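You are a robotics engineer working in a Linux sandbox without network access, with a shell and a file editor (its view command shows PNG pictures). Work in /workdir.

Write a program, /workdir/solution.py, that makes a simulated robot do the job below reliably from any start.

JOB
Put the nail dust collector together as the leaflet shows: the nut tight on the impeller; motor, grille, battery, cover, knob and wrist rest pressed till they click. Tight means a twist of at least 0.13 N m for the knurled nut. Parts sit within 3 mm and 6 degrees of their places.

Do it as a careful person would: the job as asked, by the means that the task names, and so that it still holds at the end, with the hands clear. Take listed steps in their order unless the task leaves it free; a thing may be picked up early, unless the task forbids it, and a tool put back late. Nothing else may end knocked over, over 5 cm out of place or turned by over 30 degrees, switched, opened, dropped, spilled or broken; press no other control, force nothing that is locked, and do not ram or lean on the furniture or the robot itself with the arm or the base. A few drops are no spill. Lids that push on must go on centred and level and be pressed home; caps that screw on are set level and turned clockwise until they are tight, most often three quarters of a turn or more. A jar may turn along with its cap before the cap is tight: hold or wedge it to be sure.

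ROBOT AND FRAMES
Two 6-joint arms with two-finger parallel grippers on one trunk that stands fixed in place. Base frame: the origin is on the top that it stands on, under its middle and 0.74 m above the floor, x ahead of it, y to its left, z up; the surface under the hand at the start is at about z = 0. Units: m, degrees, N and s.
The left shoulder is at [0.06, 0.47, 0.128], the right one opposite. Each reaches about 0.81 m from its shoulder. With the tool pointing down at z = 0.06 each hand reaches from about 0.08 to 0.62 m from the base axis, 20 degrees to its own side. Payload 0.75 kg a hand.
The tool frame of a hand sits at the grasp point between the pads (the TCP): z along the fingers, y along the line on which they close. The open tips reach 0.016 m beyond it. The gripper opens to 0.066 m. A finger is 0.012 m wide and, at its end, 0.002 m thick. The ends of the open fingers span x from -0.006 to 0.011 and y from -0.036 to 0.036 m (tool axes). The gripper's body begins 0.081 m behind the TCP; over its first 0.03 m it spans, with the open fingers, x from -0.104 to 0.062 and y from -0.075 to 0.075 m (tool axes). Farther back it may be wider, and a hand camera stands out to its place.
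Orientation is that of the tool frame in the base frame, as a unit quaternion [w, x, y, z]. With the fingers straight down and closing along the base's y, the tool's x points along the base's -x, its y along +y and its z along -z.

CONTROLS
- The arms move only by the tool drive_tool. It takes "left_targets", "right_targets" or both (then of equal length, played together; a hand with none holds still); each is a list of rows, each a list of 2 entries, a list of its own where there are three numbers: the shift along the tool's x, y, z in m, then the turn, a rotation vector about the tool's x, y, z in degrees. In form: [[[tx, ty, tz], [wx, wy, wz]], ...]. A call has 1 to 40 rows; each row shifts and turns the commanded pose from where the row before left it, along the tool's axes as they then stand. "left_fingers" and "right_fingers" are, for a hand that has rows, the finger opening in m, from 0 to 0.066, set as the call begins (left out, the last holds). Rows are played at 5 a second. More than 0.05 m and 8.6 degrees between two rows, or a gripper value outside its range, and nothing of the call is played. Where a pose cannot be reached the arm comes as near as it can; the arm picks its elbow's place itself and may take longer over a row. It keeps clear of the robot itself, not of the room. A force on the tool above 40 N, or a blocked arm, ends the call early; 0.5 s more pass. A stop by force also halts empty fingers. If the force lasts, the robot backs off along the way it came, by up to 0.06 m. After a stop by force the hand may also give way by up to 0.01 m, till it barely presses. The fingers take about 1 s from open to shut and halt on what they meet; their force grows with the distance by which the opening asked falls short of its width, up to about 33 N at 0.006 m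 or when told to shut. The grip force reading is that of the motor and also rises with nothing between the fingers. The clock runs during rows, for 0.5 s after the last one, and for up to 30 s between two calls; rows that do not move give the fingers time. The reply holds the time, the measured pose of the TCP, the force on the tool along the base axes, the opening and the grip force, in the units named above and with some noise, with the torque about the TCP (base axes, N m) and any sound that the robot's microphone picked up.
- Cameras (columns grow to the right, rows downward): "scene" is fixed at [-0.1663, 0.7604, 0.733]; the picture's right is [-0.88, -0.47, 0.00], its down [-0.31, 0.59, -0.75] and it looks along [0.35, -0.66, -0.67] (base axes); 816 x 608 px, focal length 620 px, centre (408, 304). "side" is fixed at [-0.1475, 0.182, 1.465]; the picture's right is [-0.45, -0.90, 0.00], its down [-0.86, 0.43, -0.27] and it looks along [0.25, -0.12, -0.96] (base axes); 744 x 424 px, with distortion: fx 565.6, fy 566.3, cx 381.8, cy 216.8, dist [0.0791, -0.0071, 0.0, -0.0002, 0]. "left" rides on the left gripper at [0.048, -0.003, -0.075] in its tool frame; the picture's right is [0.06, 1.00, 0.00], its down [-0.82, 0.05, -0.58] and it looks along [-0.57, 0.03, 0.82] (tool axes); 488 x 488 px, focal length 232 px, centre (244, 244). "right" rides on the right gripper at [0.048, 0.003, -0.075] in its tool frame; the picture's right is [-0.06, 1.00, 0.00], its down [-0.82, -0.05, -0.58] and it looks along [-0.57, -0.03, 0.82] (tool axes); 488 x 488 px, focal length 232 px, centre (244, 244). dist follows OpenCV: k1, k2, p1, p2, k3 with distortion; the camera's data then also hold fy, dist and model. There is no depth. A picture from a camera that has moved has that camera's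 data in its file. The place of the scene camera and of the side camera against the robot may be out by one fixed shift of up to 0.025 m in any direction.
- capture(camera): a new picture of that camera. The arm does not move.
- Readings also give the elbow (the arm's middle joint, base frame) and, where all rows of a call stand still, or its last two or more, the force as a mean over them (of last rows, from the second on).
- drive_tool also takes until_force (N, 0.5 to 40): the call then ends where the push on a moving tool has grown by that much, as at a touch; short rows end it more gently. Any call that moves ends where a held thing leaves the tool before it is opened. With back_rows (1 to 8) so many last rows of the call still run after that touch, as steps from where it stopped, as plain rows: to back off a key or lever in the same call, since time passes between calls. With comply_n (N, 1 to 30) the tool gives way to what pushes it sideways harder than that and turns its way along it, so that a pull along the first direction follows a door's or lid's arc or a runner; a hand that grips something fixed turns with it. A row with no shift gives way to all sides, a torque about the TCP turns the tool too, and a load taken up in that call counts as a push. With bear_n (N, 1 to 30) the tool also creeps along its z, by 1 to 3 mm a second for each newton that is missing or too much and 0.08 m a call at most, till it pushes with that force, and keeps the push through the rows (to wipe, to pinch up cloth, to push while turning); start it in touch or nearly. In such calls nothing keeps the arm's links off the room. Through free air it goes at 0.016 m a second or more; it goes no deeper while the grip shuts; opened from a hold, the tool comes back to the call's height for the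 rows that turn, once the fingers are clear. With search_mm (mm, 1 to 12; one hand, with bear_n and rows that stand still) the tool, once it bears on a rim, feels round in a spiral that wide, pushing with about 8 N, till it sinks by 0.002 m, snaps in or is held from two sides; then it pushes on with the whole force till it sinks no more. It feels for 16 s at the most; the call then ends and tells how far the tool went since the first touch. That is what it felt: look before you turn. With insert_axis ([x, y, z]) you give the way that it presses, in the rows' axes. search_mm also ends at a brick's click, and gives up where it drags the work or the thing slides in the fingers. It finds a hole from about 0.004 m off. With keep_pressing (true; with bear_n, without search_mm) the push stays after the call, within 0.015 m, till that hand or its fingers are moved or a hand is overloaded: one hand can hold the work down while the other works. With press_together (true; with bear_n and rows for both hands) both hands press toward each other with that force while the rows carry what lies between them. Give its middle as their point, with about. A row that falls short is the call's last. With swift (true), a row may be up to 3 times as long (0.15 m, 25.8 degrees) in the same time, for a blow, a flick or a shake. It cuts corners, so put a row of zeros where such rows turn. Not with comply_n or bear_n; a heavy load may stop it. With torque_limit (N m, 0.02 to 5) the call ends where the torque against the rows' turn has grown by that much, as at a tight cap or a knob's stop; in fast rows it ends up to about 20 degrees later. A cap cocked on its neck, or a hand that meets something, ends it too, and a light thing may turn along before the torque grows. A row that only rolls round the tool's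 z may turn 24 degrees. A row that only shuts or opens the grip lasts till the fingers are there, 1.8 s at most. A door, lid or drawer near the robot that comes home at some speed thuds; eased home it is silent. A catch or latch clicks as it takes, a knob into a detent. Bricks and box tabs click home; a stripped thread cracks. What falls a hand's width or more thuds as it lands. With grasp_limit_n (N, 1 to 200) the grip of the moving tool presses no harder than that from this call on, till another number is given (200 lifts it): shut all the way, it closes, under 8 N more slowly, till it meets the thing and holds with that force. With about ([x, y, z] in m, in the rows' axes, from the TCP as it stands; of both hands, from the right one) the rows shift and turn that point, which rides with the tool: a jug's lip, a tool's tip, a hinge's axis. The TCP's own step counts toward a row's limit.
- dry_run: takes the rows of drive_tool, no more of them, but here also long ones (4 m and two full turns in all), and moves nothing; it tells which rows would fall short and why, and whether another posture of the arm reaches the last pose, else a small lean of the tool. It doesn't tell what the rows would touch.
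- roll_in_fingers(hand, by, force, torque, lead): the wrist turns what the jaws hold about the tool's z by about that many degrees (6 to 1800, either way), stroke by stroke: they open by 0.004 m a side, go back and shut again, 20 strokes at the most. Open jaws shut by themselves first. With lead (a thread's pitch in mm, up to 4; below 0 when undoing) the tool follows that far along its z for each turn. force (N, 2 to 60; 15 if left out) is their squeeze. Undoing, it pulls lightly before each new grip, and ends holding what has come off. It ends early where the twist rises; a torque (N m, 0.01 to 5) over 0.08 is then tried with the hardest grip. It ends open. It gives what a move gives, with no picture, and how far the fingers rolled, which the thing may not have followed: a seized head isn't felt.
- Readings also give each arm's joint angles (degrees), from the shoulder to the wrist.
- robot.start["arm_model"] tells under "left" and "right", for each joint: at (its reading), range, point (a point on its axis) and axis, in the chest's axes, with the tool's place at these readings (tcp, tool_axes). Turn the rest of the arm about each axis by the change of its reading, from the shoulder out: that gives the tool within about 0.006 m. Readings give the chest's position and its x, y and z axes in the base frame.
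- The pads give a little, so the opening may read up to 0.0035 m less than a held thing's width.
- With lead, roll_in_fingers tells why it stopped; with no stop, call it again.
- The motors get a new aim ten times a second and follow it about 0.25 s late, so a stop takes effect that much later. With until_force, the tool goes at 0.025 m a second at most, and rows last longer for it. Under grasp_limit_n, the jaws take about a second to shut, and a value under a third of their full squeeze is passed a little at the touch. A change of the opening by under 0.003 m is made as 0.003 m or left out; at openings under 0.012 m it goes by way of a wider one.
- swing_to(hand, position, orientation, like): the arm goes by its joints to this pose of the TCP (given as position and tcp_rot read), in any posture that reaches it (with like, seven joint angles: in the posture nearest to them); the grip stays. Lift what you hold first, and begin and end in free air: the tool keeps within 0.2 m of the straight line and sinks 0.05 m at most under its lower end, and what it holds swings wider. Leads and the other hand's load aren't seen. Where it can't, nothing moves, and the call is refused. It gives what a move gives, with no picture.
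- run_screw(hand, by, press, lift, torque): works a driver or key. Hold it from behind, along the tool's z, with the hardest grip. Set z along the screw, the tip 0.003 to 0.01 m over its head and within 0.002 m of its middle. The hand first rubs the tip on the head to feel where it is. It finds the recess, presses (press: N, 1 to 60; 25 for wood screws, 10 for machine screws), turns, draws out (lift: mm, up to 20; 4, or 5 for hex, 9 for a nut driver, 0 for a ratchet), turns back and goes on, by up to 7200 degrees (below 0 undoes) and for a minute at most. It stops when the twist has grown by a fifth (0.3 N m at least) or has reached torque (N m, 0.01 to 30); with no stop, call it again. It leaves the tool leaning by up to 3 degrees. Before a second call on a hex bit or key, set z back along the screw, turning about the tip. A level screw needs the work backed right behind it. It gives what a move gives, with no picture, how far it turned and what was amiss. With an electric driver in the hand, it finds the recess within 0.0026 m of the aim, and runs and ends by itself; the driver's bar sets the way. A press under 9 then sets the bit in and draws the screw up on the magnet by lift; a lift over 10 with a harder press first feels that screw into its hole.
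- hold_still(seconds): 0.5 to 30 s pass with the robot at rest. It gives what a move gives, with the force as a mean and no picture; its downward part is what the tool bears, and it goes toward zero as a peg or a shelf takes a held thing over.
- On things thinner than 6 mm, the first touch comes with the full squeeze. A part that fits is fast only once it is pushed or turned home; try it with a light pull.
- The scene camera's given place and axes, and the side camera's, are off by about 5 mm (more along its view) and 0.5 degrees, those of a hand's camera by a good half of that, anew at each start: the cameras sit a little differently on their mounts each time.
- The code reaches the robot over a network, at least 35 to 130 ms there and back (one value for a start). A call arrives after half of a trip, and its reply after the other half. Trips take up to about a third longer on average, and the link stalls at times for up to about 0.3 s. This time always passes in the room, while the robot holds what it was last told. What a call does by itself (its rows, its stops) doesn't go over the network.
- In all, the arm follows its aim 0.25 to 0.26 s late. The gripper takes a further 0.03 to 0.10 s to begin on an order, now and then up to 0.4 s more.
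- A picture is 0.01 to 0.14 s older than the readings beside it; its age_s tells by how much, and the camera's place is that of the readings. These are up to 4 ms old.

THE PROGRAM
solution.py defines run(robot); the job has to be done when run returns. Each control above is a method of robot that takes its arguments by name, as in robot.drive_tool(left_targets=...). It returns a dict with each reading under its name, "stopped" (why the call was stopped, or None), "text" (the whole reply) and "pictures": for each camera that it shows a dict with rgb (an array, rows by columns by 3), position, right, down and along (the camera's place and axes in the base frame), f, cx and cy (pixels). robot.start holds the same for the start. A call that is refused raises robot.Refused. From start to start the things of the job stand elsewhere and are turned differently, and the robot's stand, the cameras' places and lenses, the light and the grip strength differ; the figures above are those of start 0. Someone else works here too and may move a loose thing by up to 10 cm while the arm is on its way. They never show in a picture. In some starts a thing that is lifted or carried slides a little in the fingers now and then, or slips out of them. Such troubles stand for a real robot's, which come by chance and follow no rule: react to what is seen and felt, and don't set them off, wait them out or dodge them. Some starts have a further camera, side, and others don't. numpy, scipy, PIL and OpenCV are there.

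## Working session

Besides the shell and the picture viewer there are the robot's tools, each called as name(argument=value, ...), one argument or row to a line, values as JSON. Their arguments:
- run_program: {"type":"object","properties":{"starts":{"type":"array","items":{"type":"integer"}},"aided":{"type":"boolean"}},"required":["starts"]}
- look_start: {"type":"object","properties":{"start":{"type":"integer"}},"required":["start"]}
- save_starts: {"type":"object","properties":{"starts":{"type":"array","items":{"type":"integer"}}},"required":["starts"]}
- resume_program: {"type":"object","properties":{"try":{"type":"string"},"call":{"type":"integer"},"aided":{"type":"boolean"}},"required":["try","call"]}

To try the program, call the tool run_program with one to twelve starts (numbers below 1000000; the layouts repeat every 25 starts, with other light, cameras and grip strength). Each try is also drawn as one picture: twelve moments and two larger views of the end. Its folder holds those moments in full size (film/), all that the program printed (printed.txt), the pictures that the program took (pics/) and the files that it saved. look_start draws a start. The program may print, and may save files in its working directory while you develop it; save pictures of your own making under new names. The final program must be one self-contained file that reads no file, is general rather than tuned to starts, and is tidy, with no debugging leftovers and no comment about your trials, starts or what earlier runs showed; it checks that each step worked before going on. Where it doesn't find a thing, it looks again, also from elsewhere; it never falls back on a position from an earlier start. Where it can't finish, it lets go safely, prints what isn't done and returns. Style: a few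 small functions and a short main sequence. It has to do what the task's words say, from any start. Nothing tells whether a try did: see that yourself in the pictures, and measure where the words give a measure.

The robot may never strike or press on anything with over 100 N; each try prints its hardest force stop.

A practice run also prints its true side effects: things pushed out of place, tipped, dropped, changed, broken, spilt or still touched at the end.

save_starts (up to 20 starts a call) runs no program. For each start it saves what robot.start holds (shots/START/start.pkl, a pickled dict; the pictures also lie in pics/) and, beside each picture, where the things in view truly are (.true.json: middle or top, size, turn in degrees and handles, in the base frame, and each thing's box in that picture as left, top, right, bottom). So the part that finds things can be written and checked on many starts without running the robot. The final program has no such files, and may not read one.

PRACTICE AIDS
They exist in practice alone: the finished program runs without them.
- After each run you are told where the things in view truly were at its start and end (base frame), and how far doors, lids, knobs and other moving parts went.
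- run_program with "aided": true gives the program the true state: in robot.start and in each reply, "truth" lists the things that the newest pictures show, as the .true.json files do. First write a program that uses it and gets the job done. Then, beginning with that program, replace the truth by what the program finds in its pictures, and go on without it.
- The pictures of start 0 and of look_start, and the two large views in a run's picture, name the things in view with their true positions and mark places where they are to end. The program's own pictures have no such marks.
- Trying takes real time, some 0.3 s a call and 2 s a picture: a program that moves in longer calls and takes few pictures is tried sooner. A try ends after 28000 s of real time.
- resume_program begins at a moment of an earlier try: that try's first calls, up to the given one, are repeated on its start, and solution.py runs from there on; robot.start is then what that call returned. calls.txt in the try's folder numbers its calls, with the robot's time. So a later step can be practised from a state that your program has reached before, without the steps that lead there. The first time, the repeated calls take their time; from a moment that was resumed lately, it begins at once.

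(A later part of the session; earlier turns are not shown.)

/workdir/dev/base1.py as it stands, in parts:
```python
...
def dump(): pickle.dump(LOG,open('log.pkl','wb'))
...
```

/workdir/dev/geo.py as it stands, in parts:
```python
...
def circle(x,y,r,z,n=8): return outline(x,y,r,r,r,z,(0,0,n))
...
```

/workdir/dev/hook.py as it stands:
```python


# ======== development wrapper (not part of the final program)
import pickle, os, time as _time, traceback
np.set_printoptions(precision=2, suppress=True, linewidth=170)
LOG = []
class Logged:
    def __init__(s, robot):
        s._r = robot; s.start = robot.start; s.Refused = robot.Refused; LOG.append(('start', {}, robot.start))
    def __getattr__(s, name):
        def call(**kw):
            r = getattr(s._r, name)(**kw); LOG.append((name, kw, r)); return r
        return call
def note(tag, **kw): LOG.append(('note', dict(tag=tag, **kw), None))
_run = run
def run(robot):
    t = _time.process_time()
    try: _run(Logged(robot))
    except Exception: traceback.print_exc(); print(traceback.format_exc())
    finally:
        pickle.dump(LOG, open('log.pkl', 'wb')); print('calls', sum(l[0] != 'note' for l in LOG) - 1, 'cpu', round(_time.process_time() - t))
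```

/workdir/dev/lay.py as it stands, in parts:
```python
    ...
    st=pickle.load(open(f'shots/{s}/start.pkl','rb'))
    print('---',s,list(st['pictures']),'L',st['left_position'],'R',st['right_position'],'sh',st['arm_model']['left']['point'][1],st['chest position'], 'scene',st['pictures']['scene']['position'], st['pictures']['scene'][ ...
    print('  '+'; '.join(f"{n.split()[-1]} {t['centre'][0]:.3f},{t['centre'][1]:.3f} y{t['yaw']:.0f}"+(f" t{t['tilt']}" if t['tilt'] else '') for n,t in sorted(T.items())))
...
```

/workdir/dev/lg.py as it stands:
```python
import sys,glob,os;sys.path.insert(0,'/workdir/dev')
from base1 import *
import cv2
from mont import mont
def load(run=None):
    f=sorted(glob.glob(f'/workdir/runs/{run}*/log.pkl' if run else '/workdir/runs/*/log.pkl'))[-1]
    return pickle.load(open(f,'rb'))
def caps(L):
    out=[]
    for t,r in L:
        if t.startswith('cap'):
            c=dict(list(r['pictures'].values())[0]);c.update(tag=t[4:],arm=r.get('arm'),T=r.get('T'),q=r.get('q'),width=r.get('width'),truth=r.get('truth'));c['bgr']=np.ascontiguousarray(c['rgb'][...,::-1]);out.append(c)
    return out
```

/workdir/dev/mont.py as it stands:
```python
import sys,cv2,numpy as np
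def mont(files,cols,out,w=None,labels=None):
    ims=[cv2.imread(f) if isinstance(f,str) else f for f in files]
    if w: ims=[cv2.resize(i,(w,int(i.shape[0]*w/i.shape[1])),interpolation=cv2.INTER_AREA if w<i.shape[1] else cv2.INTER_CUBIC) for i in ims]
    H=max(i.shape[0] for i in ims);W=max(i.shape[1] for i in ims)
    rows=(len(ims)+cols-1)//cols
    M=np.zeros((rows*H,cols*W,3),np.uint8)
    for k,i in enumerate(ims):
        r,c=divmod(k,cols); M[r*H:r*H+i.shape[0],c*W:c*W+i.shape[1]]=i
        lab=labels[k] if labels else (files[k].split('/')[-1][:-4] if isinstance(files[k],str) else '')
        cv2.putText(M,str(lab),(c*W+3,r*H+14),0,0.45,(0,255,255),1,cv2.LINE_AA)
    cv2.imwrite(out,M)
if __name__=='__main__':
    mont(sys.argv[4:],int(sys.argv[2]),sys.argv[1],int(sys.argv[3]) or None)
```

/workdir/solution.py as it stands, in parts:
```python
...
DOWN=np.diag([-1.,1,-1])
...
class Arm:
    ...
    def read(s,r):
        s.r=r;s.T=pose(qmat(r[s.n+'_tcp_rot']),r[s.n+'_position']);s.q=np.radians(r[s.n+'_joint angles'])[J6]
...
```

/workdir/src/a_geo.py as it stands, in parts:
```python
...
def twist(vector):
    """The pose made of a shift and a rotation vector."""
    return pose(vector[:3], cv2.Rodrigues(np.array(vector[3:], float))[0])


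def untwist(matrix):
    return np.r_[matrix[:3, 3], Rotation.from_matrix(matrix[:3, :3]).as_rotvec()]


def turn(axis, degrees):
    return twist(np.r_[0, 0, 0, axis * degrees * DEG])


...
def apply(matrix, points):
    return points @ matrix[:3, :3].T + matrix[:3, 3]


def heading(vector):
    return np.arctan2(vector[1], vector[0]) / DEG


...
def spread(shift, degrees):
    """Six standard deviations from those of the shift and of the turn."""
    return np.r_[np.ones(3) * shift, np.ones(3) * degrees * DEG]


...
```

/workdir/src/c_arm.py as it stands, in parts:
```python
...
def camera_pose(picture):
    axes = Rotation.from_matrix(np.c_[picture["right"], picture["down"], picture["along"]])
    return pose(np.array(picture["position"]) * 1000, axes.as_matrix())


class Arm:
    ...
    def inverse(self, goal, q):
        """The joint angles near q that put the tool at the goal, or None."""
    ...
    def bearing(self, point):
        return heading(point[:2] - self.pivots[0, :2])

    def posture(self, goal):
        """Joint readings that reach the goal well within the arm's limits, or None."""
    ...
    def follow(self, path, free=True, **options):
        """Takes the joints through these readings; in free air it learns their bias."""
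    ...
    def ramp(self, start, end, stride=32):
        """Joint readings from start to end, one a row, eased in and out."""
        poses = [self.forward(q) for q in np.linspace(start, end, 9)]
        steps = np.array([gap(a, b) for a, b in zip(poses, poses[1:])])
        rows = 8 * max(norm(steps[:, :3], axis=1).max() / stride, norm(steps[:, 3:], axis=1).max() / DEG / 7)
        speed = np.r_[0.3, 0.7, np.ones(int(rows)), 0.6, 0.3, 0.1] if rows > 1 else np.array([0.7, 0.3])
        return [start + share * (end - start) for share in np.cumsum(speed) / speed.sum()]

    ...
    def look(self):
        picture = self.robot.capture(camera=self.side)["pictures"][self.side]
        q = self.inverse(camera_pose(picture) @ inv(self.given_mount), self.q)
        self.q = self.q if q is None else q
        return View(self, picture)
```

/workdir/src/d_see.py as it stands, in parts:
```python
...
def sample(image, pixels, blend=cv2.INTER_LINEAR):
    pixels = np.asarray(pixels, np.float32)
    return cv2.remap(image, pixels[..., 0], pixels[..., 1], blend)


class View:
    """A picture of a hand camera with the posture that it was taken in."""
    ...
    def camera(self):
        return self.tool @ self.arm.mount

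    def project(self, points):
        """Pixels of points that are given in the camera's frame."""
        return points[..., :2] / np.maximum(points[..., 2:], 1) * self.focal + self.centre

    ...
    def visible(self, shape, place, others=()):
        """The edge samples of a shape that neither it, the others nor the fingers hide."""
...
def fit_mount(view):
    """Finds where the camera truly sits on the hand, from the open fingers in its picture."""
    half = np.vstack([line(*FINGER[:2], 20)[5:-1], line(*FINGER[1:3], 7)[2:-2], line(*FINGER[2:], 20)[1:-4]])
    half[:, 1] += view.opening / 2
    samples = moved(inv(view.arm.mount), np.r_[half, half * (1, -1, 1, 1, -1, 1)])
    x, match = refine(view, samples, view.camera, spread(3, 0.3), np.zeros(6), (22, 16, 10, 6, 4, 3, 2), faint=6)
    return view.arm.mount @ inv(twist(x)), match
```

View /workdir/dev/m.png

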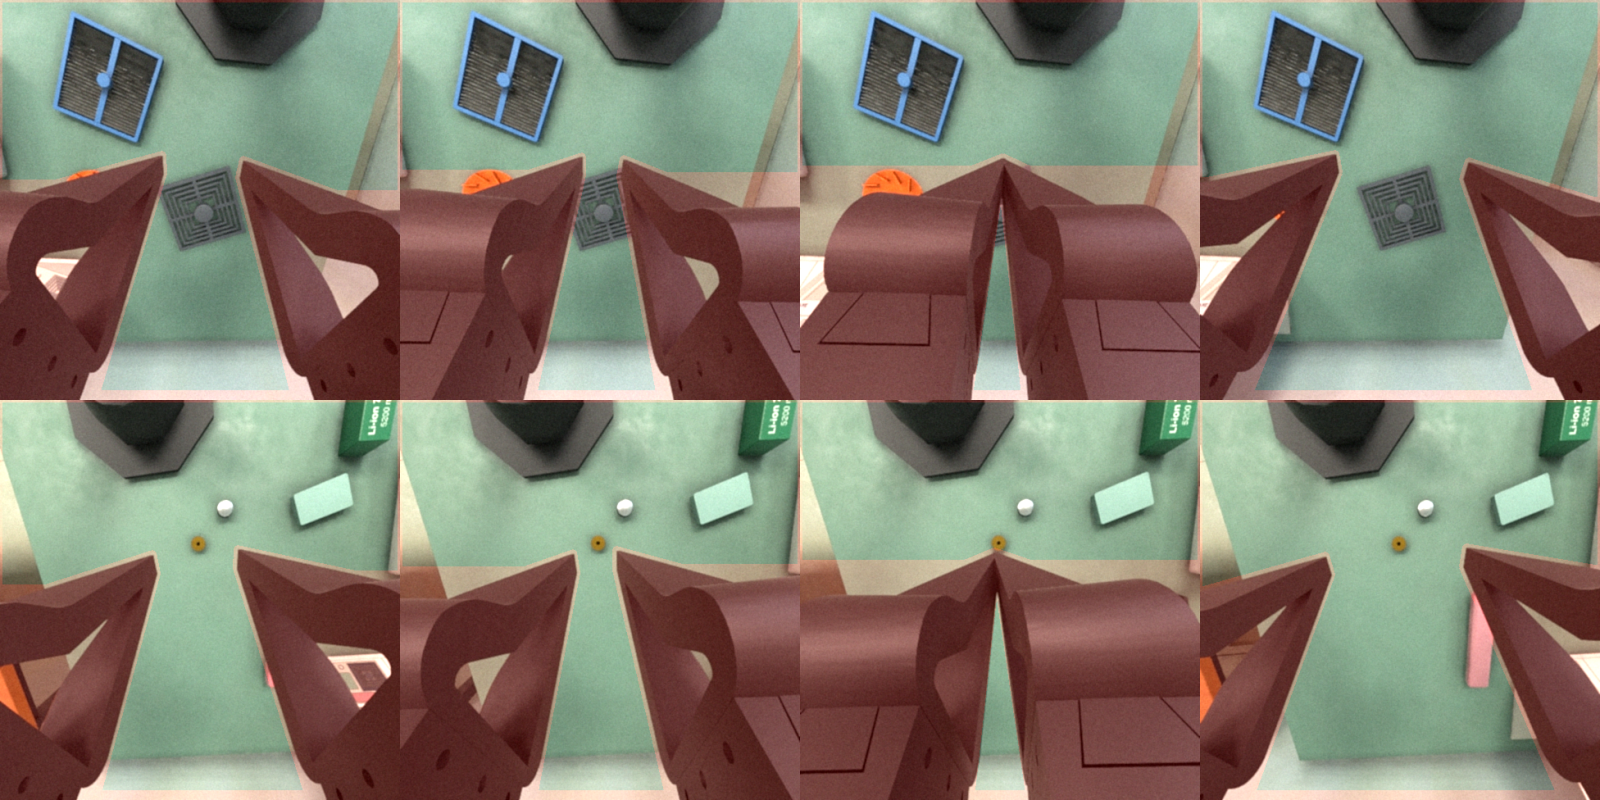

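```bash
cd /workdir && cat > dev/x1.py <<'E'

def go(arm, q):
    return arm.follow(arm.ramp(arm.q, q))
def polar(arm, bearing, radius, z, tilt):
    s = -np.sign(arm.pivots[0, 1])
    return arm.posture(at(*arm.pivots[0, :2], 0, s * bearing) @ at(radius, 0, z) @ turn(Y, tilt) @ DOWN)
def gaze(arm, point, far, spin, lean0):
    for lean in range(lean0, 60, 5):
        goal = at(*point, arm.bearing(point)) @ turn(Y, -lean) @ turn(Z, spin) @ DOWN @ at(0.186 * far - 48, 0, 75 - 0.983 * far)
        q = arm.posture(goal)
        if q is not None and goal[2, 3] > 135: return q
def run(robot):
    arms = [Arm(robot, s) for s in ('left', 'right')]
    print(os.path.exists('/workdir/dev/geo.py'), os.getcwd())
    H = np.array([t['centre'] for t in robot.start['truth'] if 'housing' in t['name']][0]) * 1e3; H[2] = 69
    for a in arms:
        a.mount = fit_mount(View(a, robot.start['pictures'][a.side]))[0]
        go(a, polar(a, 0, 260, 300, 5))
    for a in arms:
        s = -np.sign(a.pivots[0, 1])
        for p in ((0, 260, 300, 5), (45, 260, 300, 5), (90, 260, 300, 5), (95, 330, 280, -18), (62, 350, 280, -18), (29, 350, 280, -18), (-5, 350, 280, -18)):
            q = polar(a, *p)
            if q is None or not go(a, q): print('fail', p, a.reply['stopped'])
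            a.look(); note('S', side=a.side, q=a.q)
        for far, spin, lean in ((260, 0, 25), (220, 60, 0), (180, 0, 0), (220, -60, 10), (200, -10, 35)):
            q = gaze(a, H, far, s * spin, lean)
            if q is None: print('none', far, spin); continue
            if not go(a, q): print('fail', spin, a.reply['stopped'])
            a.look(); note('H', side=a.side, q=a.q, want=q)
        go(a, polar(a, 0, 260, 300, 5))
E
cat > dev/mk.sh <<'E'
#!/bin/bash
# usage: mk.sh file... : builds solution.py from src + extra + hook
cd /workdir; cat "$@" dev/hook.py > solution.py; python -c "import ast;ast.parse(open('solution.py').read())"; wc -l solution.py
E
chmod +x dev/mk.sh; dev/mk.sh src/[a-d]*.py dev/x1.py
```

```text
532 solution.py
```

run_program(
  starts=[0,1,3,4,7,14,17,20,21,23],
  aided=true,
)

```text
start 0: the program ran to its end; ended at 95 s after 52 calls; force stops 0; side effects: none; picture: runs/007_start0/film.png
truly, at the start (base frame, m): fan impeller middle [0.333, 0.19, 0.006], turned -176.0 degrees; pleated filter middle [0.137, 0.173, 0.013], turned -84.0 degrees; fan motor middle [0.18, -0.3, 0.015], turned -82.0 degrees; knurled nut middle [0.128, -0.285, 0.005], turned -142.0 degrees; intake grille middle [0.265, 0.444, 0.009], turned 43.0 degrees; battery pack middle [0.273, -0.235, 0.021], turned 82.0 degrees; battery cover middle [0.222, -0.394, 0.008], turned -48.0 degrees; fan knob middle [0.059, -0.129, 0.008], turned 172.0 degrees; wrist rest middle [0.368, -0.378, 0.013], turned -95.0 degrees; dust collector housing middle [0.26, -0.05, 0.041], turned -90.0 degrees; dust collector leaflet middle [0.591, -0.064, 0.133], turned -93.0 degrees
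truly, at the end (base frame, m): fan impeller middle [0.333, 0.19, 0.006], turned -176.0 degrees; pleated filter middle [0.137, 0.173, 0.013], turned -84.0 degrees; fan motor middle [0.18, -0.3, 0.015], turned -82.0 degrees; knurled nut middle [0.128, -0.285, 0.005], turned -142.0 degrees; intake grille middle [0.265, 0.444, 0.009], turned 43.0 degrees; battery pack middle [0.273, -0.235, 0.021], turned 82.0 degrees; battery cover middle [0.222, -0.394, 0.008], turned -48.0 degrees; fan knob middle [0.059, -0.129, 0.008], turned 172.0 degrees; wrist rest middle [0.368, -0.378, 0.013], turned -95.0 degrees
True /workdir/runs/007_start0
calls 52 cpu 1

start 1: the program ran to its end; ended at 95 s after 52 calls; force stops 0; side effects: none; picture: runs/007_start1/film.png
truly, at the start (base frame, m): fan impeller middle [0.399, 0.176, 0.006], turned 173.0 degrees; pleated filter middle [0.229, 0.186, 0.013], turned 11.0 degrees; fan motor middle [0.167, -0.239, 0.015], turned 165.0 degrees; knurled nut middle [0.444, 0.002, 0.005], turned 162.0 degrees; intake grille middle [0.355, 0.364, 0.009], turned -15.0 degrees; battery pack middle [0.083, -0.184, 0.021], turned 95.0 degrees; battery cover middle [0.299, -0.226, 0.008], turned -80.0 degrees; fan knob middle [0.116, -0.352, 0.008], turned 61.0 degrees; wrist rest middle [0.448, -0.341, 0.013], turned 53.0 degrees; dust collector housing middle [0.26, -0.05, 0.041], turned -90.0 degrees; dust collector leaflet middle [0.592, 0.015, 0.133], turned -96.0 degrees
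truly, at the end (base frame, m): fan impeller middle [0.399, 0.176, 0.006], turned 173.0 degrees; pleated filter middle [0.229, 0.186, 0.013], turned 11.0 degrees; fan motor middle [0.167, -0.239, 0.015], turned 165.0 degrees; knurled nut middle [0.444, 0.002, 0.005], turned 162.0 degrees; intake grille middle [0.355, 0.364, 0.009], turned -15.0 degrees; battery pack middle [0.083, -0.184, 0.021], turned 95.0 degrees; battery cover middle [0.299, -0.226, 0.008], turned -80.0 degrees; fan knob middle [0.116, -0.352, 0.008], turned 61.0 degrees; wrist rest middle [0.448, -0.341, 0.013], turned 53.0 degrees
True /workdir/runs/007_start1
calls 52 cpu 1

start 3: the program ran to its end; ended at 95 s after 52 calls; force stops 0; side effects: none; picture: runs/007_start3/film.png
truly, at the start (base frame, m): fan impeller middle [0.334, 0.3, 0.006], turned -1.0 degrees; pleated filter middle [0.085, 0.206, 0.013], turned -88.0 degrees; fan motor middle [0.141, -0.112, 0.015], turned 22.0 degrees; knurled nut middle [0.464, 0.025, 0.005], turned 128.0 degrees; intake grille middle [0.337, 0.495, 0.009], turned 74.0 degrees; battery pack middle [0.085, -0.034, 0.021], turned -8.0 degrees; battery cover middle [0.317, -0.239, 0.008], turned -41.0 degrees; fan knob middle [0.101, -0.223, 0.008], turned 29.0 degrees; wrist rest middle [0.421, -0.107, 0.013], turned 167.0 degrees; dust collector housing middle [0.31, 0.1, 0.041], turned -90.0 degrees; dust collector leaflet middle [0.654, 0.056, 0.133], turned -93.0 degrees
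truly, at the end (base frame, m): fan impeller middle [0.334, 0.3, 0.006], turned -1.0 degrees; pleated filter middle [0.085, 0.206, 0.013], turned -88.0 degrees; fan motor middle [0.141, -0.112, 0.015], turned 22.0 degrees; knurled nut middle [0.464, 0.025, 0.005], turned 128.0 degrees; intake grille middle [0.337, 0.495, 0.009], turned 74.0 degrees; battery pack middle [0.085, -0.034, 0.021], turned -8.0 degrees; battery cover middle [0.317, -0.239, 0.008], turned -41.0 degrees; fan knob middle [0.101, -0.223, 0.008], turned 29.0 degrees; wrist rest middle [0.421, -0.107, 0.013], turned 167.0 degrees
True /workdir/runs/007_start3
calls 52 cpu 1

start 4: the program ran to its end; ended at 98 s after 52 calls; force stops 0; side effects: none; picture: runs/007_start4/film.png
truly, at the start (base frame, m): fan impeller middle [0.226, 0.255, 0.006], turned -94.0 degrees; pleated filter middle [-0.036, 0.271, 0.013], turned -37.0 degrees; fan motor middle [0.093, -0.333, 0.015], turned 89.0 degrees; knurled nut middle [0.082, -0.102, 0.005], turned 161.0 degrees; intake grille middle [0.256, 0.433, 0.009], turned 25.0 degrees; battery pack middle [0.006, -0.273, 0.021], turned -72.0 degrees; battery cover middle [0.187, -0.216, 0.008], turned 5.0 degrees; fan knob middle [-0.094, -0.042, 0.008], turned 54.0 degrees; wrist rest middle [0.375, -0.237, 0.013], turned -173.0 degrees; dust collector housing middle [0.16, 0.05, 0.041], turned -90.0 degrees; dust collector leaflet middle [0.496, 0.127, 0.133], turned -94.0 degrees
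truly, at the end (base frame, m): fan impeller middle [0.226, 0.255, 0.006], turned -94.0 degrees; pleated filter middle [-0.036, 0.271, 0.013], turned -37.0 degrees; fan motor middle [0.093, -0.333, 0.015], turned 89.0 degrees; knurled nut middle [0.082, -0.102, 0.005], turned 161.0 degrees; intake grille middle [0.256, 0.433, 0.009], turned 25.0 degrees; battery pack middle [0.006, -0.273, 0.021], turned -72.0 degrees; battery cover middle [0.187, -0.216, 0.008], turned 5.0 degrees; fan knob middle [-0.094, -0.042, 0.008], turned 54.0 degrees; wrist rest middle [0.375, -0.237, 0.013], turned -173.0 degrees; dust collector leaflet middle [0.496, 0.127, 0.133], turned -94.0 degrees
True /workdir/runs/007_start4
calls 52 cpu 1

start 7: the program ran to its end; ended at 94 s after 52 calls; force stops 0; side effects: none; picture: runs/007_start7/film.png
truly, at the start (base frame, m): fan impeller middle [0.446, 0.09, 0.006], turned -85.0 degrees; pleated filter middle [0.14, 0.102, 0.013], turned 96.0 degrees; fan motor middle [0.467, -0.178, 0.015], turned -38.0 degrees; knurled nut middle [0.442, -0.439, 0.005], turned 48.0 degrees; intake grille middle [0.302, 0.328, 0.009], turned 73.0 degrees; battery pack middle [0.308, -0.515, 0.021], turned 174.0 degrees; battery cover middle [0.061, -0.258, 0.008], turned 87.0 degrees; fan knob middle [0.137, -0.324, 0.008], turned 179.0 degrees; wrist rest middle [0.31, -0.337, 0.013], turned 17.0 degrees; dust collector housing middle [0.31, -0.1, 0.041], turned -90.0 degrees; dust collector leaflet middle [0.627, -0.163, 0.133], turned -93.0 degrees
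truly, at the end (base frame, m): fan impeller middle [0.446, 0.09, 0.006], turned -85.0 degrees; pleated filter middle [0.14, 0.102, 0.013], turned 96.0 degrees; fan motor middle [0.467, -0.178, 0.015], turned -38.0 degrees; knurled nut middle [0.442, -0.439, 0.005], turned 48.0 degrees; intake grille middle [0.302, 0.328, 0.009], turned 73.0 degrees; battery pack middle [0.308, -0.515, 0.021], turned 174.0 degrees; battery cover middle [0.061, -0.258, 0.008], turned 87.0 degrees; fan knob middle [0.137, -0.324, 0.008], turned 179.0 degrees; wrist rest middle [0.31, -0.337, 0.013], turned 17.0 degrees; dust collector housing middle [0.31, -0.1, 0.041], turned -90.0 degrees
True /workdir/runs/007_start7
calls 52 cpu 1

start 14: the program ran to its end; ended at 95 s after 52 calls; force stops 0; side effects: none; picture: runs/007_start14/film.png
truly, at the start (base frame, m): fan impeller middle [0.409, 0.337, 0.006], turned 15.0 degrees; pleated filter middle [0.092, 0.223, 0.013], turned 166.0 degrees; fan motor middle [0.085, 0.052, 0.015], turned 161.0 degrees; knurled nut middle [0.23, -0.106, 0.005], turned 149.0 degrees; intake grille middle [0.359, 0.581, 0.009], turned -48.0 degrees; battery pack middle [0.478, 0.131, 0.021], turned 143.0 degrees; battery cover middle [0.296, -0.295, 0.008], turned -139.0 degrees; fan knob middle [0.299, -0.075, 0.008], turned -44.0 degrees; wrist rest middle [0.434, -0.162, 0.013], turned -89.0 degrees; dust collector housing middle [0.31, 0.1, 0.041], turned -90.0 degrees; dust collector leaflet middle [0.643, 0.117, 0.133], turned -92.0 degrees
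truly, at the end (base frame, m): fan impeller middle [0.409, 0.337, 0.006], turned 15.0 degrees; pleated filter middle [0.092, 0.223, 0.013], turned 166.0 degrees; fan motor middle [0.085, 0.052, 0.015], turned 161.0 degrees; knurled nut middle [0.23, -0.106, 0.005], turned 149.0 degrees; intake grille middle [0.359, 0.581, 0.009], turned -48.0 degrees; battery pack middle [0.478, 0.131, 0.021], turned 143.0 degrees; battery cover middle [0.296, -0.295, 0.008], turned -139.0 degrees; fan knob middle [0.299, -0.075, 0.008], turned -44.0 degrees; wrist rest middle [0.434, -0.162, 0.013], turned -89.0 degrees
True /workdir/runs/007_start14
calls 52 cpu 1

start 17: the program ran to its end; ended at 95 s after 52 calls; force stops 0; side effects: none; picture: runs/007_start17/film.png
truly, at the start (base frame, m): fan impeller middle [0.418, 0.146, 0.006], turned 8.0 degrees; pleated filter middle [0.196, 0.122, 0.013], turned 111.0 degrees; fan motor middle [0.476, -0.102, 0.015], turned 160.0 degrees; knurled nut middle [0.215, -0.447, 0.005], turned -9.0 degrees; intake grille middle [0.253, 0.295, 0.009], turned 4.0 degrees; battery pack middle [0.56, -0.35, 0.021], turned 1.0 degrees; battery cover middle [0.161, -0.347, 0.008], turned 65.0 degrees; fan knob middle [0.262, -0.465, 0.008], turned 34.0 degrees; wrist rest middle [0.346, -0.31, 0.013], turned -149.0 degrees; dust collector housing middle [0.31, -0.1, 0.041], turned -90.0 degrees; dust collector leaflet middle [0.647, -0.047, 0.133], turned -91.0 degrees
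truly, at the end (base frame, m): fan impeller middle [0.418, 0.146, 0.006], turned 8.0 degrees; pleated filter middle [0.196, 0.122, 0.013], turned 111.0 degrees; fan motor middle [0.476, -0.102, 0.015], turned 160.0 degrees; knurled nut middle [0.215, -0.447, 0.005], turned -9.0 degrees; intake grille middle [0.253, 0.295, 0.009], turned 4.0 degrees; battery pack middle [0.56, -0.35, 0.021], turned 1.0 degrees; battery cover middle [0.161, -0.347, 0.008], turned 65.0 degrees; fan knob middle [0.262, -0.465, 0.008], turned 34.0 degrees; wrist rest middle [0.346, -0.31, 0.013], turned -149.0 degrees; dust collector housing middle [0.31, -0.1, 0.041], turned -90.0 degrees
True /workdir/runs/007_start17
calls 52 cpu 1

start 20: the program ran to its end; ended at 95 s after 52 calls; force stops 0; side effects: none; picture: runs/007_start20/film.png
truly, at the start (base frame, m): fan impeller middle [0.32, 0.168, 0.006], turned -63.0 degrees; pleated filter middle [0.116, 0.245, 0.013], turned 8.0 degrees; fan motor middle [0.526, -0.29, 0.015], turned 137.0 degrees; knurled nut middle [0.096, -0.349, 0.005], turned 90.0 degrees; intake grille middle [0.5, 0.353, 0.009], turned 76.0 degrees; battery pack middle [0.421, -0.011, 0.021], turned -127.0 degrees; battery cover middle [0.419, -0.161, 0.008], turned 90.0 degrees; fan knob middle [0.019, -0.316, 0.008], turned -28.0 degrees; wrist rest middle [0.284, -0.319, 0.013], turned -81.0 degrees; dust collector housing middle [0.26, -0.05, 0.041], turned -90.0 degrees; dust collector leaflet middle [0.583, -0.027, 0.133], turned -89.0 degrees
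truly, at the end (base frame, m): fan impeller middle [0.32, 0.168, 0.006], turned -63.0 degrees; pleated filter middle [0.116, 0.245, 0.013], turned 8.0 degrees; fan motor middle [0.526, -0.29, 0.015], turned 137.0 degrees; knurled nut middle [0.096, -0.349, 0.005], turned 90.0 degrees; intake grille middle [0.5, 0.353, 0.009], turned 76.0 degrees; battery pack middle [0.421, -0.011, 0.021], turned -127.0 degrees; battery cover middle [0.419, -0.161, 0.008], turned 90.0 degrees; fan knob middle [0.019, -0.316, 0.008], turned -28.0 degrees; wrist rest middle [0.284, -0.319, 0.013], turned -81.0 degrees
True /workdir/runs/007_start20
calls 52 cpu 1

start 21: the program ran to its end; ended at 96 s after 52 calls; force stops 0; side effects: none; picture: runs/007_start21/film.png
truly, at the start (base frame, m): fan impeller middle [0.378, 0.271, 0.006], turned -147.0 degrees; pleated filter middle [0.024, 0.162, 0.013], turned -50.0 degrees; fan motor middle [0.261, -0.11, 0.015], turned 177.0 degrees; knurled nut middle [0.078, -0.304, 0.005], turned 93.0 degrees; intake grille middle [0.292, 0.463, 0.009], turned -122.0 degrees; battery pack middle [0.171, -0.117, 0.021], turned -104.0 degrees; battery cover middle [0.219, -0.225, 0.008], turned 52.0 degrees; fan knob middle [0.091, -0.07, 0.008], turned -56.0 degrees; wrist rest middle [0.384, -0.222, 0.013], turned -93.0 degrees; dust collector housing middle [0.26, 0.05, 0.041], turned -90.0 degrees; dust collector leaflet middle [0.602, 0.011, 0.133], turned -88.0 degrees
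truly, at the end (base frame, m): fan impeller middle [0.378, 0.271, 0.006], turned -147.0 degrees; pleated filter middle [0.024, 0.162, 0.013], turned -50.0 degrees; fan motor middle [0.261, -0.11, 0.015], turned 177.0 degrees; knurled nut middle [0.078, -0.304, 0.005], turned 93.0 degrees; intake grille middle [0.292, 0.463, 0.009], turned -122.0 degrees; battery pack middle [0.171, -0.117, 0.021], turned -104.0 degrees; battery cover middle [0.219, -0.225, 0.008], turned 52.0 degrees; fan knob middle [0.091, -0.07, 0.008], turned -56.0 degrees; wrist rest middle [0.384, -0.222, 0.013], turned -93.0 degrees
True /workdir/runs/007_start21
calls 52 cpu 1

start 23: the program ran to its end; ended at 95 s after 52 calls; force stops 0; side effects: none; picture: runs/007_start23/film.png
truly, at the start (base frame, m): fan impeller middle [0.357, 0.303, 0.006], turned -93.0 degrees; pleated filter middle [0.008, 0.193, 0.013], turned -56.0 degrees; fan motor middle [0.271, -0.156, 0.015], turned 102.0 degrees; knurled nut middle [-0.082, 0.042, 0.005], turned -68.0 degrees; intake grille middle [0.283, 0.492, 0.009], turned -108.0 degrees; battery pack middle [0.373, 0.187, 0.021], turned 22.0 degrees; battery cover middle [0.121, -0.211, 0.008], turned 66.0 degrees; fan knob middle [0.272, -0.038, 0.008], turned 144.0 degrees; wrist rest middle [0.384, -0.058, 0.013], turned -115.0 degrees; dust collector housing middle [0.21, 0.1, 0.041], turned -90.0 degrees; dust collector leaflet middle [0.563, 0.132, 0.133], turned -89.0 degrees
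truly, at the end (base frame, m): fan impeller middle [0.357, 0.303, 0.006], turned -93.0 degrees; pleated filter middle [0.008, 0.193, 0.013], turned -56.0 degrees; fan motor middle [0.271, -0.156, 0.015], turned 102.0 degrees; knurled nut middle [-0.082, 0.042, 0.005], turned -68.0 degrees; intake grille middle [0.283, 0.492, 0.009], turned -108.0 degrees; battery pack middle [0.373, 0.187, 0.021], turned 22.0 degrees; battery cover middle [0.121, -0.211, 0.008], turned 66.0 degrees; fan knob middle [0.272, -0.038, 0.008], turned 144.0 degrees; wrist rest middle [0.384, -0.058, 0.013], turned -115.0 degrees
True /workdir/runs/007_start23
calls 52 cpu 1
```

```bash
cd /workdir && cat > dev/off.py <<'E'
import sys,pickle,time,glob,os;sys.path.insert(0,'/workdir/dev')
exec(''.join(open(f).read() for f in sorted(glob.glob('/workdir/src/[a-y]_*.py'))))
np.set_printoptions(precision=2,suppress=True,linewidth=170)
from mont import mont
class Stub:
    Refused=Exception
def loadrun(name):
    L=pickle.load(open(glob.glob(f'/workdir/runs/{name}/log.pkl')[-1],'rb'));r=Stub();r.start=L[0][2]
    arms={s:Arm(r,s) for s in('left','right')};views=[]
    if 'pictures' in r.start and r.start['left_width']>.06:
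        for a in arms.values():a.mount=fit_mount(View(a,r.start['pictures'][a.side]))[0]
    n=0
    for k,(name,kw,rep) in enumerate(L[1:],1):
        if name!='note':n+=1
        if name=='capture':
            a=arms[kw['camera']];p=rep['pictures'][a.side];a.q=a.inverse(camera_pose(p)@inv(a.given_mount),a.q);v=View(a,p);v.call=n;v.tag=L[k+1][1].get('tag') if k+1<len(L) else None;v.truth=rep.get('truth');views.append(v)
        elif rep and 'left_position' in rep:
            for a in arms.values():a.read(rep)
    return L,arms,views
def truth(n):
    out={}
    import json
    for f in glob.glob(f'/workdir/shots/{n%25}/pics/*.true.json'):
        for t in json.load(open(f))['things']:out[t['name'].split()[-1].replace('pack','battery')]=(np.array(t['centre'])*1e3,t['yaw'])
    return out
def bgr(v):return np.uint8(v.rgb[...,::-1]).copy()
def draw(v,items,z=2,crop=None,others=()):
    im=cv2.resize(bgr(v),None,fx=z,fy=z,interpolation=cv2.INTER_CUBIC);U=[]
    for shape,T in items:
        S=v.visible(shape,T,others)
        if not len(S):continue
        u=v.project(apply(inv(v.camera)@T,S[:,:3]));U.append(u)
        for p in u:cv2.circle(im,tuple(np.round(((p+.5)*z-.5)*8).astype(int)),9,(0,0,255),-1,cv2.LINE_AA,3)
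    if crop and U:
        u=np.vstack(U);h=int(max(crop,(u.max(0)-u.min(0)).max()/2+8));h=min(h,244);m=np.clip(((u.min(0)+u.max(0))/2).astype(int),h,488-h);im=im[(m[1]-h)*z:(m[1]+h)*z,(m[0]-h)*z:(m[0]+h)*z]
    return im
E
python - <<'E'
exec(open('/workdir/dev/off.py').read())
L,arms,V=loadrun('007_start4')
mont([bgr(v) for v in V],6,'dev/m.png',320,labels=[f'{i} {v.tag}' for i,v in enumerate(V)])
E
```

```text
(no output)
```

View /workdir/dev/m.png

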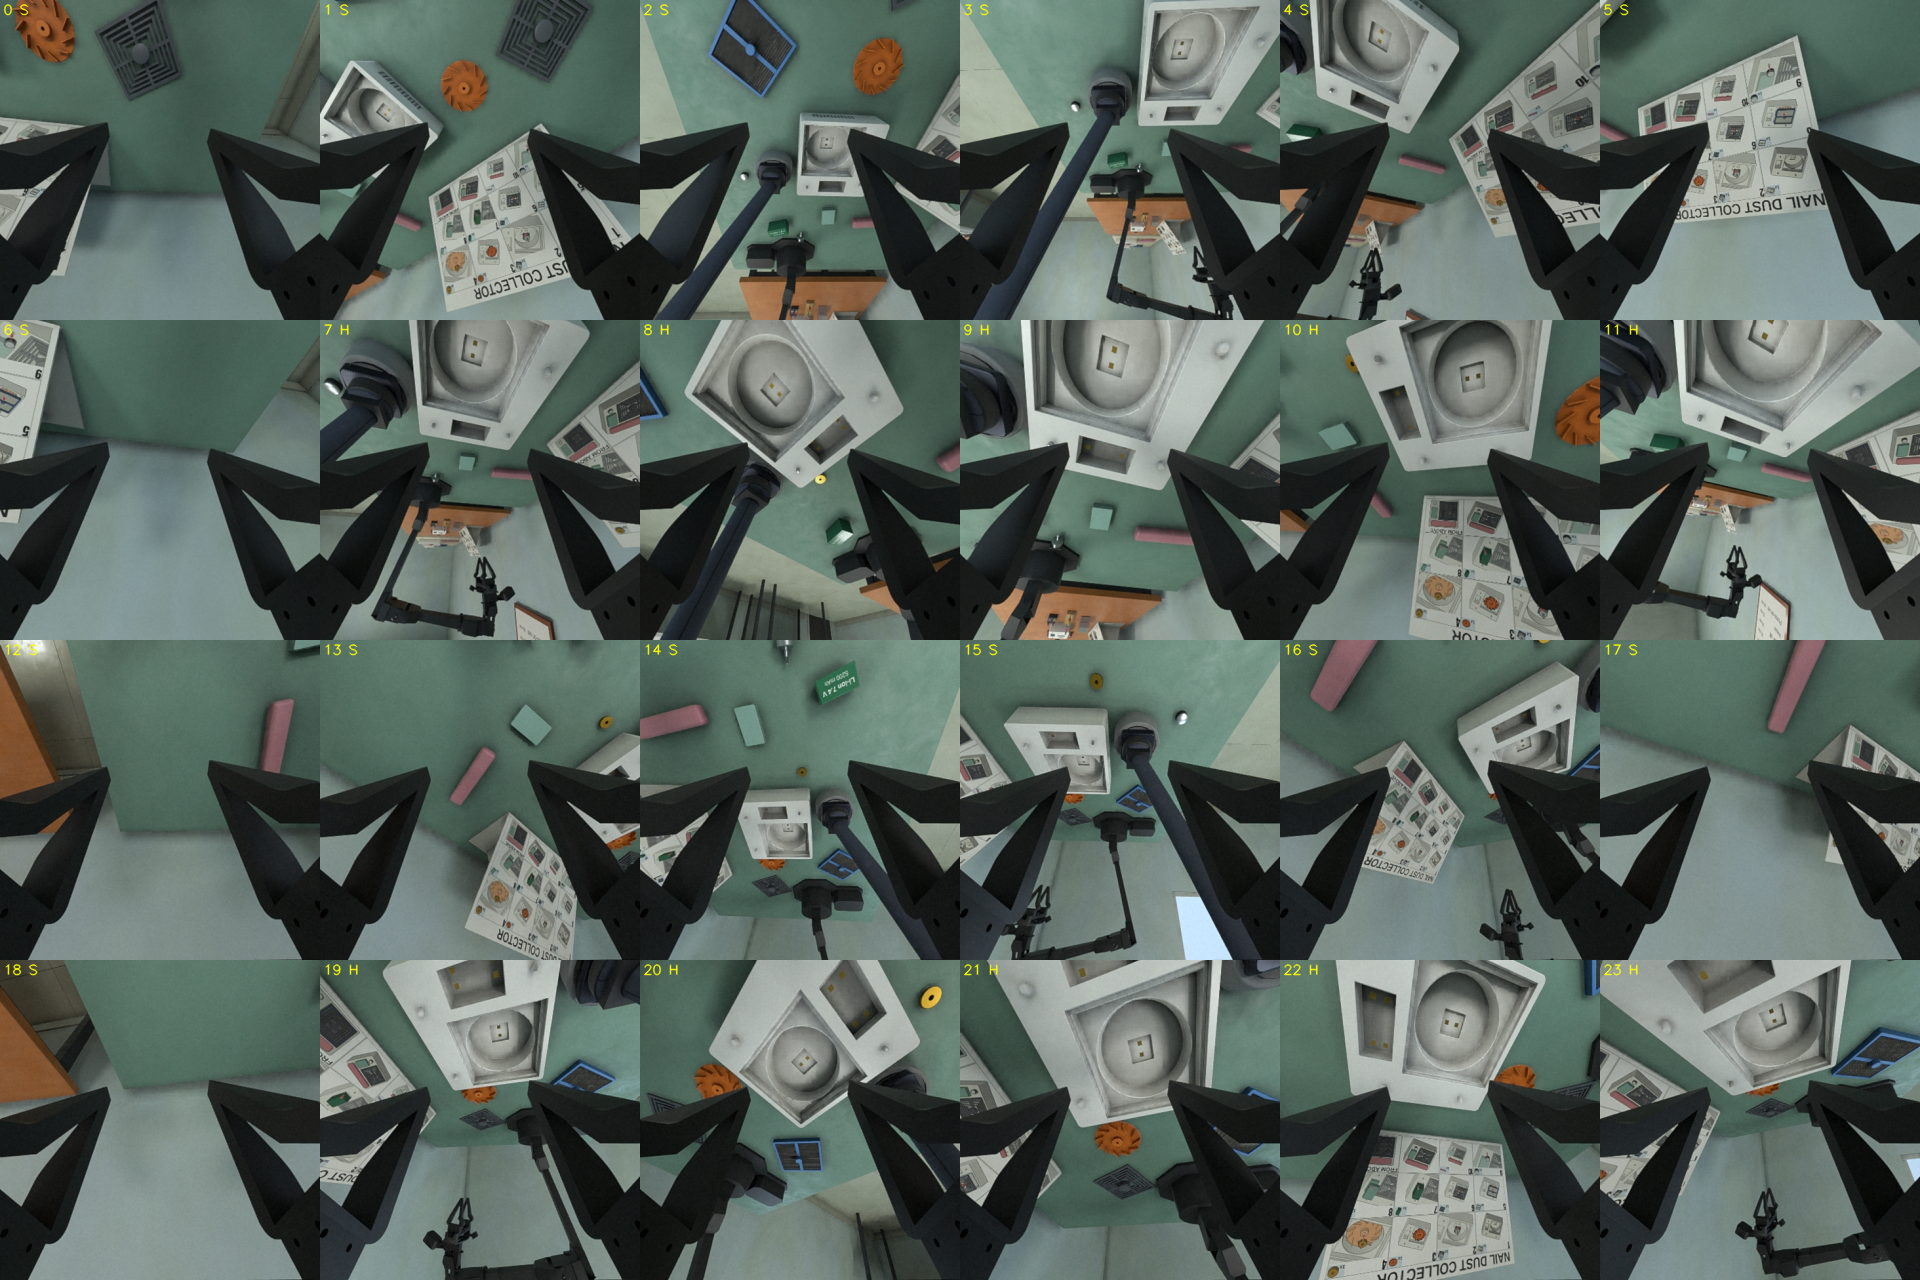

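```bash
cd /workdir && cat > dev/t2.py <<'E'
exec(open('/workdir/dev/off.py').read())
def calibrate(arms,sightings,housing):
    def errors(x):
        for arm,offset in zip(arms,x[3:].reshape(2,6)):arm.offset=offset*DEG
        place=housing@at(x[0],x[1],0,x[2])
        return np.concatenate([untwist(inv(place)@v.camera@s)/spread(.6,.2) for v,s in sightings]+[x[3:]/np.tile([1.5,1,1,3,3,3],2)])
    r=least_squares(errors,np.zeros(15),loss='soft_l1');e=errors(r.x)
    return housing@at(r.x[0],r.x[1],0,r.x[2]),e[:-12].reshape(-1,6)*[.6,.6,.6,.2,.2,.2]
out={}
for n in (0,1,3,4,7,14,17,20,21,23):
    L,arms,V=loadrun(f'007_start{n}');H=at(*truth(n)['housing'][0][:2]);S=[];ms=[]
    t=time.time()
    for a in arms.values():
        E=np.eye(4)
        for v in V:
            if v.tag=='H' and v.arm is a:
                best=(None,0)
                for k in range(12):
                    d=twist(np.random.default_rng(k).normal(size=6)*spread(1,2)*(k>0))
                    T,m=fit(v,HOUSING,v.camera@d@E@inv(v.camera)@H@at(z=50),spread(4,1.5),at(z=-50))
                    if m>best[1]:best=(T,m)
                    if m>.65:break
                T,m=best;ms.append(m)
                if m>.55:S.append((v,inv(v.camera)@T));E=inv(v.camera)@T@inv(H)@v.camera
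    Hc,e=calibrate(list(arms.values()),S,H)
    print(n,np.array(ms),Hc[:2,3]-H[:2,3],round(heading(Hc[:,0]),2),e.std(0),*[a.offset/DEG for a in arms.values()],round(time.time()-t))
    out[n]=({s:a.offset for s,a in arms.items()},Hc)
pickle.dump(out,open('dev/cal007.pkl','wb'))
E
python dev/t2.py
```

```text
0 [0.87 0.84 0.86 0.88 0.85 0.91 0.88 0.88 0.92 0.87] [-1.61 -1.21] 0.32 [0.48 0.64 0.18 0.09 0.07 0.02] [ 0.79  0.31 -0.13 -1.59 -0.01 -1.29] [ 0.5   0.27  0.36 -1.44 -0.07  4.13] 3
1 [0.89 0.87 0.89 0.91 0.87 0.88 0.87 0.86 0.91 0.87] [-4.14 -1.61] 0.62 [0.45 0.56 0.2  0.08 0.05 0.03] [-0.66  0.2   0.15  1.41  2.11 -3.39] [ 1.66  0.19  0.42 -3.95 -0.11 -0.62] 4
3 [0.88 0.87 0.9  0.91 0.86 0.89 0.83 0.43 0.27 0.49] [-4.89 -3.09] 0.08 [0.27 0.41 0.08 0.08 0.1  0.05] [-0.75  0.04 -0.08  3.    1.01  0.68] [ 0.06  0.45 -0.28 -2.28  4.12  1.15] 11
4 [0.89 0.87 0.9  0.9  0.87 0.87 0.88 0.84 0.9  0.87] [ 0.43 -0.73] -0.09 [0.48 0.58 0.32 0.07 0.14 0.03] [ 0.62  0.1   0.06 -0.37 -1.7  -0.07] [ 1.18 -0.   -0.09 -2.88 -1.01  1.76] 3
7 [0.9  0.9  0.88 0.91 0.86 0.87 0.86 0.84 0.9  0.85] [-6.8  -1.17] 0.11 [0.57 0.6  0.16 0.09 0.07 0.07] [ 0.37  0.03 -0.04 -0.33  1.45  2.51] [ 1.47  0.11  0.   -3.06  1.18 -4.33] 5
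14 [0.89 0.84 0.87 0.88 0.86 0.88 0.85 0.87 0.89 0.86] [-2.46  1.47] 0.48 [0.34 0.37 0.13 0.07 0.07 0.05] [ 0.58  0.2  -0.06 -1.62  0.5  -3.08] [ 0.72  0.39 -0.51 -0.59 -0.2  -1.24] 3
17 [0.87 0.85 0.87 0.89 0.84 0.88 0.85 0.83 0.9  0.85] [0.59 1.48] 0.18 [0.73 0.37 0.22 0.11 0.12 0.04] [ 0.68  0.15  0.37 -1.67 -1.22 -0.32] [ 0.47  0.32 -0.23 -0.54 -0.26  0.19] 2
20 [0.88 0.83 0.88 0.87 0.85 0.86 0.85 0.82 0.87 0.85] [-3.08  0.68] 0.25 [0.38 0.31 0.09 0.05 0.08 0.07] [ 0.91  0.32 -0.34 -2.09  0.5   1.82] [ 0.72  0.03  0.09 -0.54 -0.54 -0.76] 2
21 [0.89 0.86 0.9  0.92 0.87 0.87 0.85 0.85 0.88 0.86] [-1.32 -3.37] -0.0 [0.55 0.76 0.13 0.12 0.08 0.08] [-1.29 -0.63  0.51  4.53 -0.85 -1.38] [-0.02  0.25  0.36 -1.63  1.81 -2.24] 5
23 [0.92 0.87 0.9  0.92 0.87 0.82 0.83 0.83 0.85 0.82] [ 3.38 -2.37] -0.29 [0.26 0.54 0.16 0.08 0.05 0.05] [-0.52 -0.05  0.5   2.08 -1.44 -1.22] [ 0.39  0.25  0.12 -1.46 -0.55 -1.39] 3
```

```bash
cd /workdir && cat >> dev/off.py <<'E'
def load007(n):
    L,arms,V=loadrun(f'007_start{n}');o,H=pickle.load(open('/workdir/dev/cal007.pkl','rb'))[n]
    for s,a in arms.items():a.offset=o[s]
    return arms,V,H
N007=(0,1,3,4,7,14,17,20,21,23)
E
cat > dev/t3.py <<'E'
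exec(open('/workdir/dev/off.py').read())
def tint(v):
    c=np.log(v.soft+6);r,g,b=c.transpose(2,0,1)
    m=(g-r>.15)&(g-b>.05)&(v.free>0)
    t=np.median(c[m],0);c=c-t;r,g,b=c.transpose(2,0,1)
    return np.dstack([r-g,b-g,g]),np.exp(t)-6,m
pts={'impeller':(2,15),'battery':(42,12),'cover':(16,12),'rest':(26,8),'nut':(9,6),'knob':(16,6),'motor':(20,5),'grille':(17,8),'filter':(26,3)}
D={k:[] for k in [*pts,'table','housing']};rows=[]
for n in N007:
    arms,V,H=load007(n);T=truth(n);tc=[];ims={}
    for v in V:
        t,c,m=tint(v);tc.append(c);D['table'].append(t[m][::50])
        for k,(z,r) in [*pts.items(),('housing',(69,70))]:
            P=np.r_[T[k][0][:2],z]+np.random.uniform(-r,r,(1,30,3))*[1,1,0];u=v.project(apply(inv(v.camera),P))
            ray=v.camera[:3,3]-P[0,0];ang=np.degrees(np.arccos(ray[2]/norm(ray)))
            if sample(v.free,u).min()>.9 and ang<40:
                D[k].append(np.median(sample(t,u)[0],0))
                if k!='housing' and (k not in ims or ang<ims[k][0]):
                    g=np.dstack([*np.meshgrid(np.arange(-45,45.),np.arange(-45,45.),indexing='ij'),np.zeros((90,90))])*(1.8 if k in('grille','filter','impeller') else 1)+np.r_[T[k][0][:2],z*.6]
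                    ims[k]=(ang,sample(bgr(v),v.project(apply(inv(v.camera),g))))
    rows+=[ims.get(k,(0,np.zeros((90,90,3),np.uint8)))[1] for k in pts]
    print(n,np.median(tc[:12],0),np.median(tc[12:],0),np.std(tc[:12],0))
for k,d in D.items():
    d=np.vstack(d);print(k,len(d),*[np.percentile(d[:,i],[2,15,50,85,98]) for i in range(3)])
mont(rows,18,'dev/m.png',108)
E
python dev/t3.py
```

```text
0 [ 88.91 114.1   98.52] [ 90.97 119.04 108.3 ] [6.42 7.36 6.64]
1 [ 85.87 103.96  87.66] [ 97.19 120.29 102.65] [ 8.85 10.42  9.13]
3 [ 97.48 126.71 110.68] [ 94.4  120.26 105.54] [ 8.39 10.36  9.33]
4 [ 79.01 105.7   93.15] [ 81.98 107.31  94.76] [10.4  12.07 11.14]
7 [105.63 130.9  106.66] [ 91.58 110.08  87.48] [6.22 7.02 5.72]
14 [ 87.5  108.3   89.97] [75.04 92.57 76.25] [6.12 7.07 6.07]
17 [ 84.51 106.02  90.48] [ 88.95 111.54  94.81] [7.5  9.   7.98]
20 [ 87.7  105.06  84.93] [81.51 98.13 78.92] [8.5  9.31 8.03]
21 [71.65 97.1  86.  ] [ 80.07 103.57  89.25] [6.32 7.99 7.34]
23 [ 96.04 120.92 104.54] [ 78.31 102.21  91.34] [7.06 7.57 7.01]
impeller 30 [0.79 0.81 0.83 0.84 0.85] [-0.76 -0.71 -0.68 -0.64 -0.55] [-0.54 -0.4  -0.29 -0.19 -0.13]
battery 21 [-0.49 -0.39 -0.25 -0.14 -0.05] [-0.22 -0.18 -0.12 -0.08 -0.05] [-0.24 -0.18 -0.09  0.06  0.2 ]
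cover 28 [-0.02 -0.01  0.    0.03  0.07] [0.02 0.03 0.04 0.06 0.07] [0.02 0.11 0.19 0.29 0.41]
rest 27 [0.57 0.57 0.58 0.59 0.6 ] [0.15 0.16 0.16 0.17 0.17] [-0.17 -0.13 -0.03  0.06  0.09]
nut 24 [0.2  0.39 0.43 0.45 0.48] [-0.94 -0.92 -0.85 -0.8  -0.4 ] [-0.47 -0.39 -0.22  0.45  0.63]
knob 29 [0.08 0.15 0.18 0.21 0.24] [0.05 0.08 0.09 0.11 0.13] [-0.15  0.03  0.13  0.54  0.68]
motor 30 [0.07 0.11 0.16 0.18 0.21] [0.03 0.05 0.08 0.12 0.14] [-0.53 -0.34 -0.14  0.19  0.42]
grille 24 [0.16 0.17 0.18 0.19 0.2 ] [0.14 0.15 0.16 0.16 0.17] [-0.56 -0.53 -0.39 -0.34 -0.2 ]
filter 24 [-0.25 -0.21 -0.16 -0.11 -0.1 ] [0.41 0.42 0.44 0.47 0.49] [-0.17 -0.06  0.01  0.1   0.15]
table 297567 [-0.04 -0.02  0.    0.03  0.06] [-0.04 -0.01  0.    0.02  0.04] [-0.56 -0.16  0.    0.12  0.25]
housing 57 [0.19 0.21 0.22 0.23 0.24] [0.07 0.07 0.08 0.09 0.1 ] [0.13 0.24 0.31 0.38 0.44]
```

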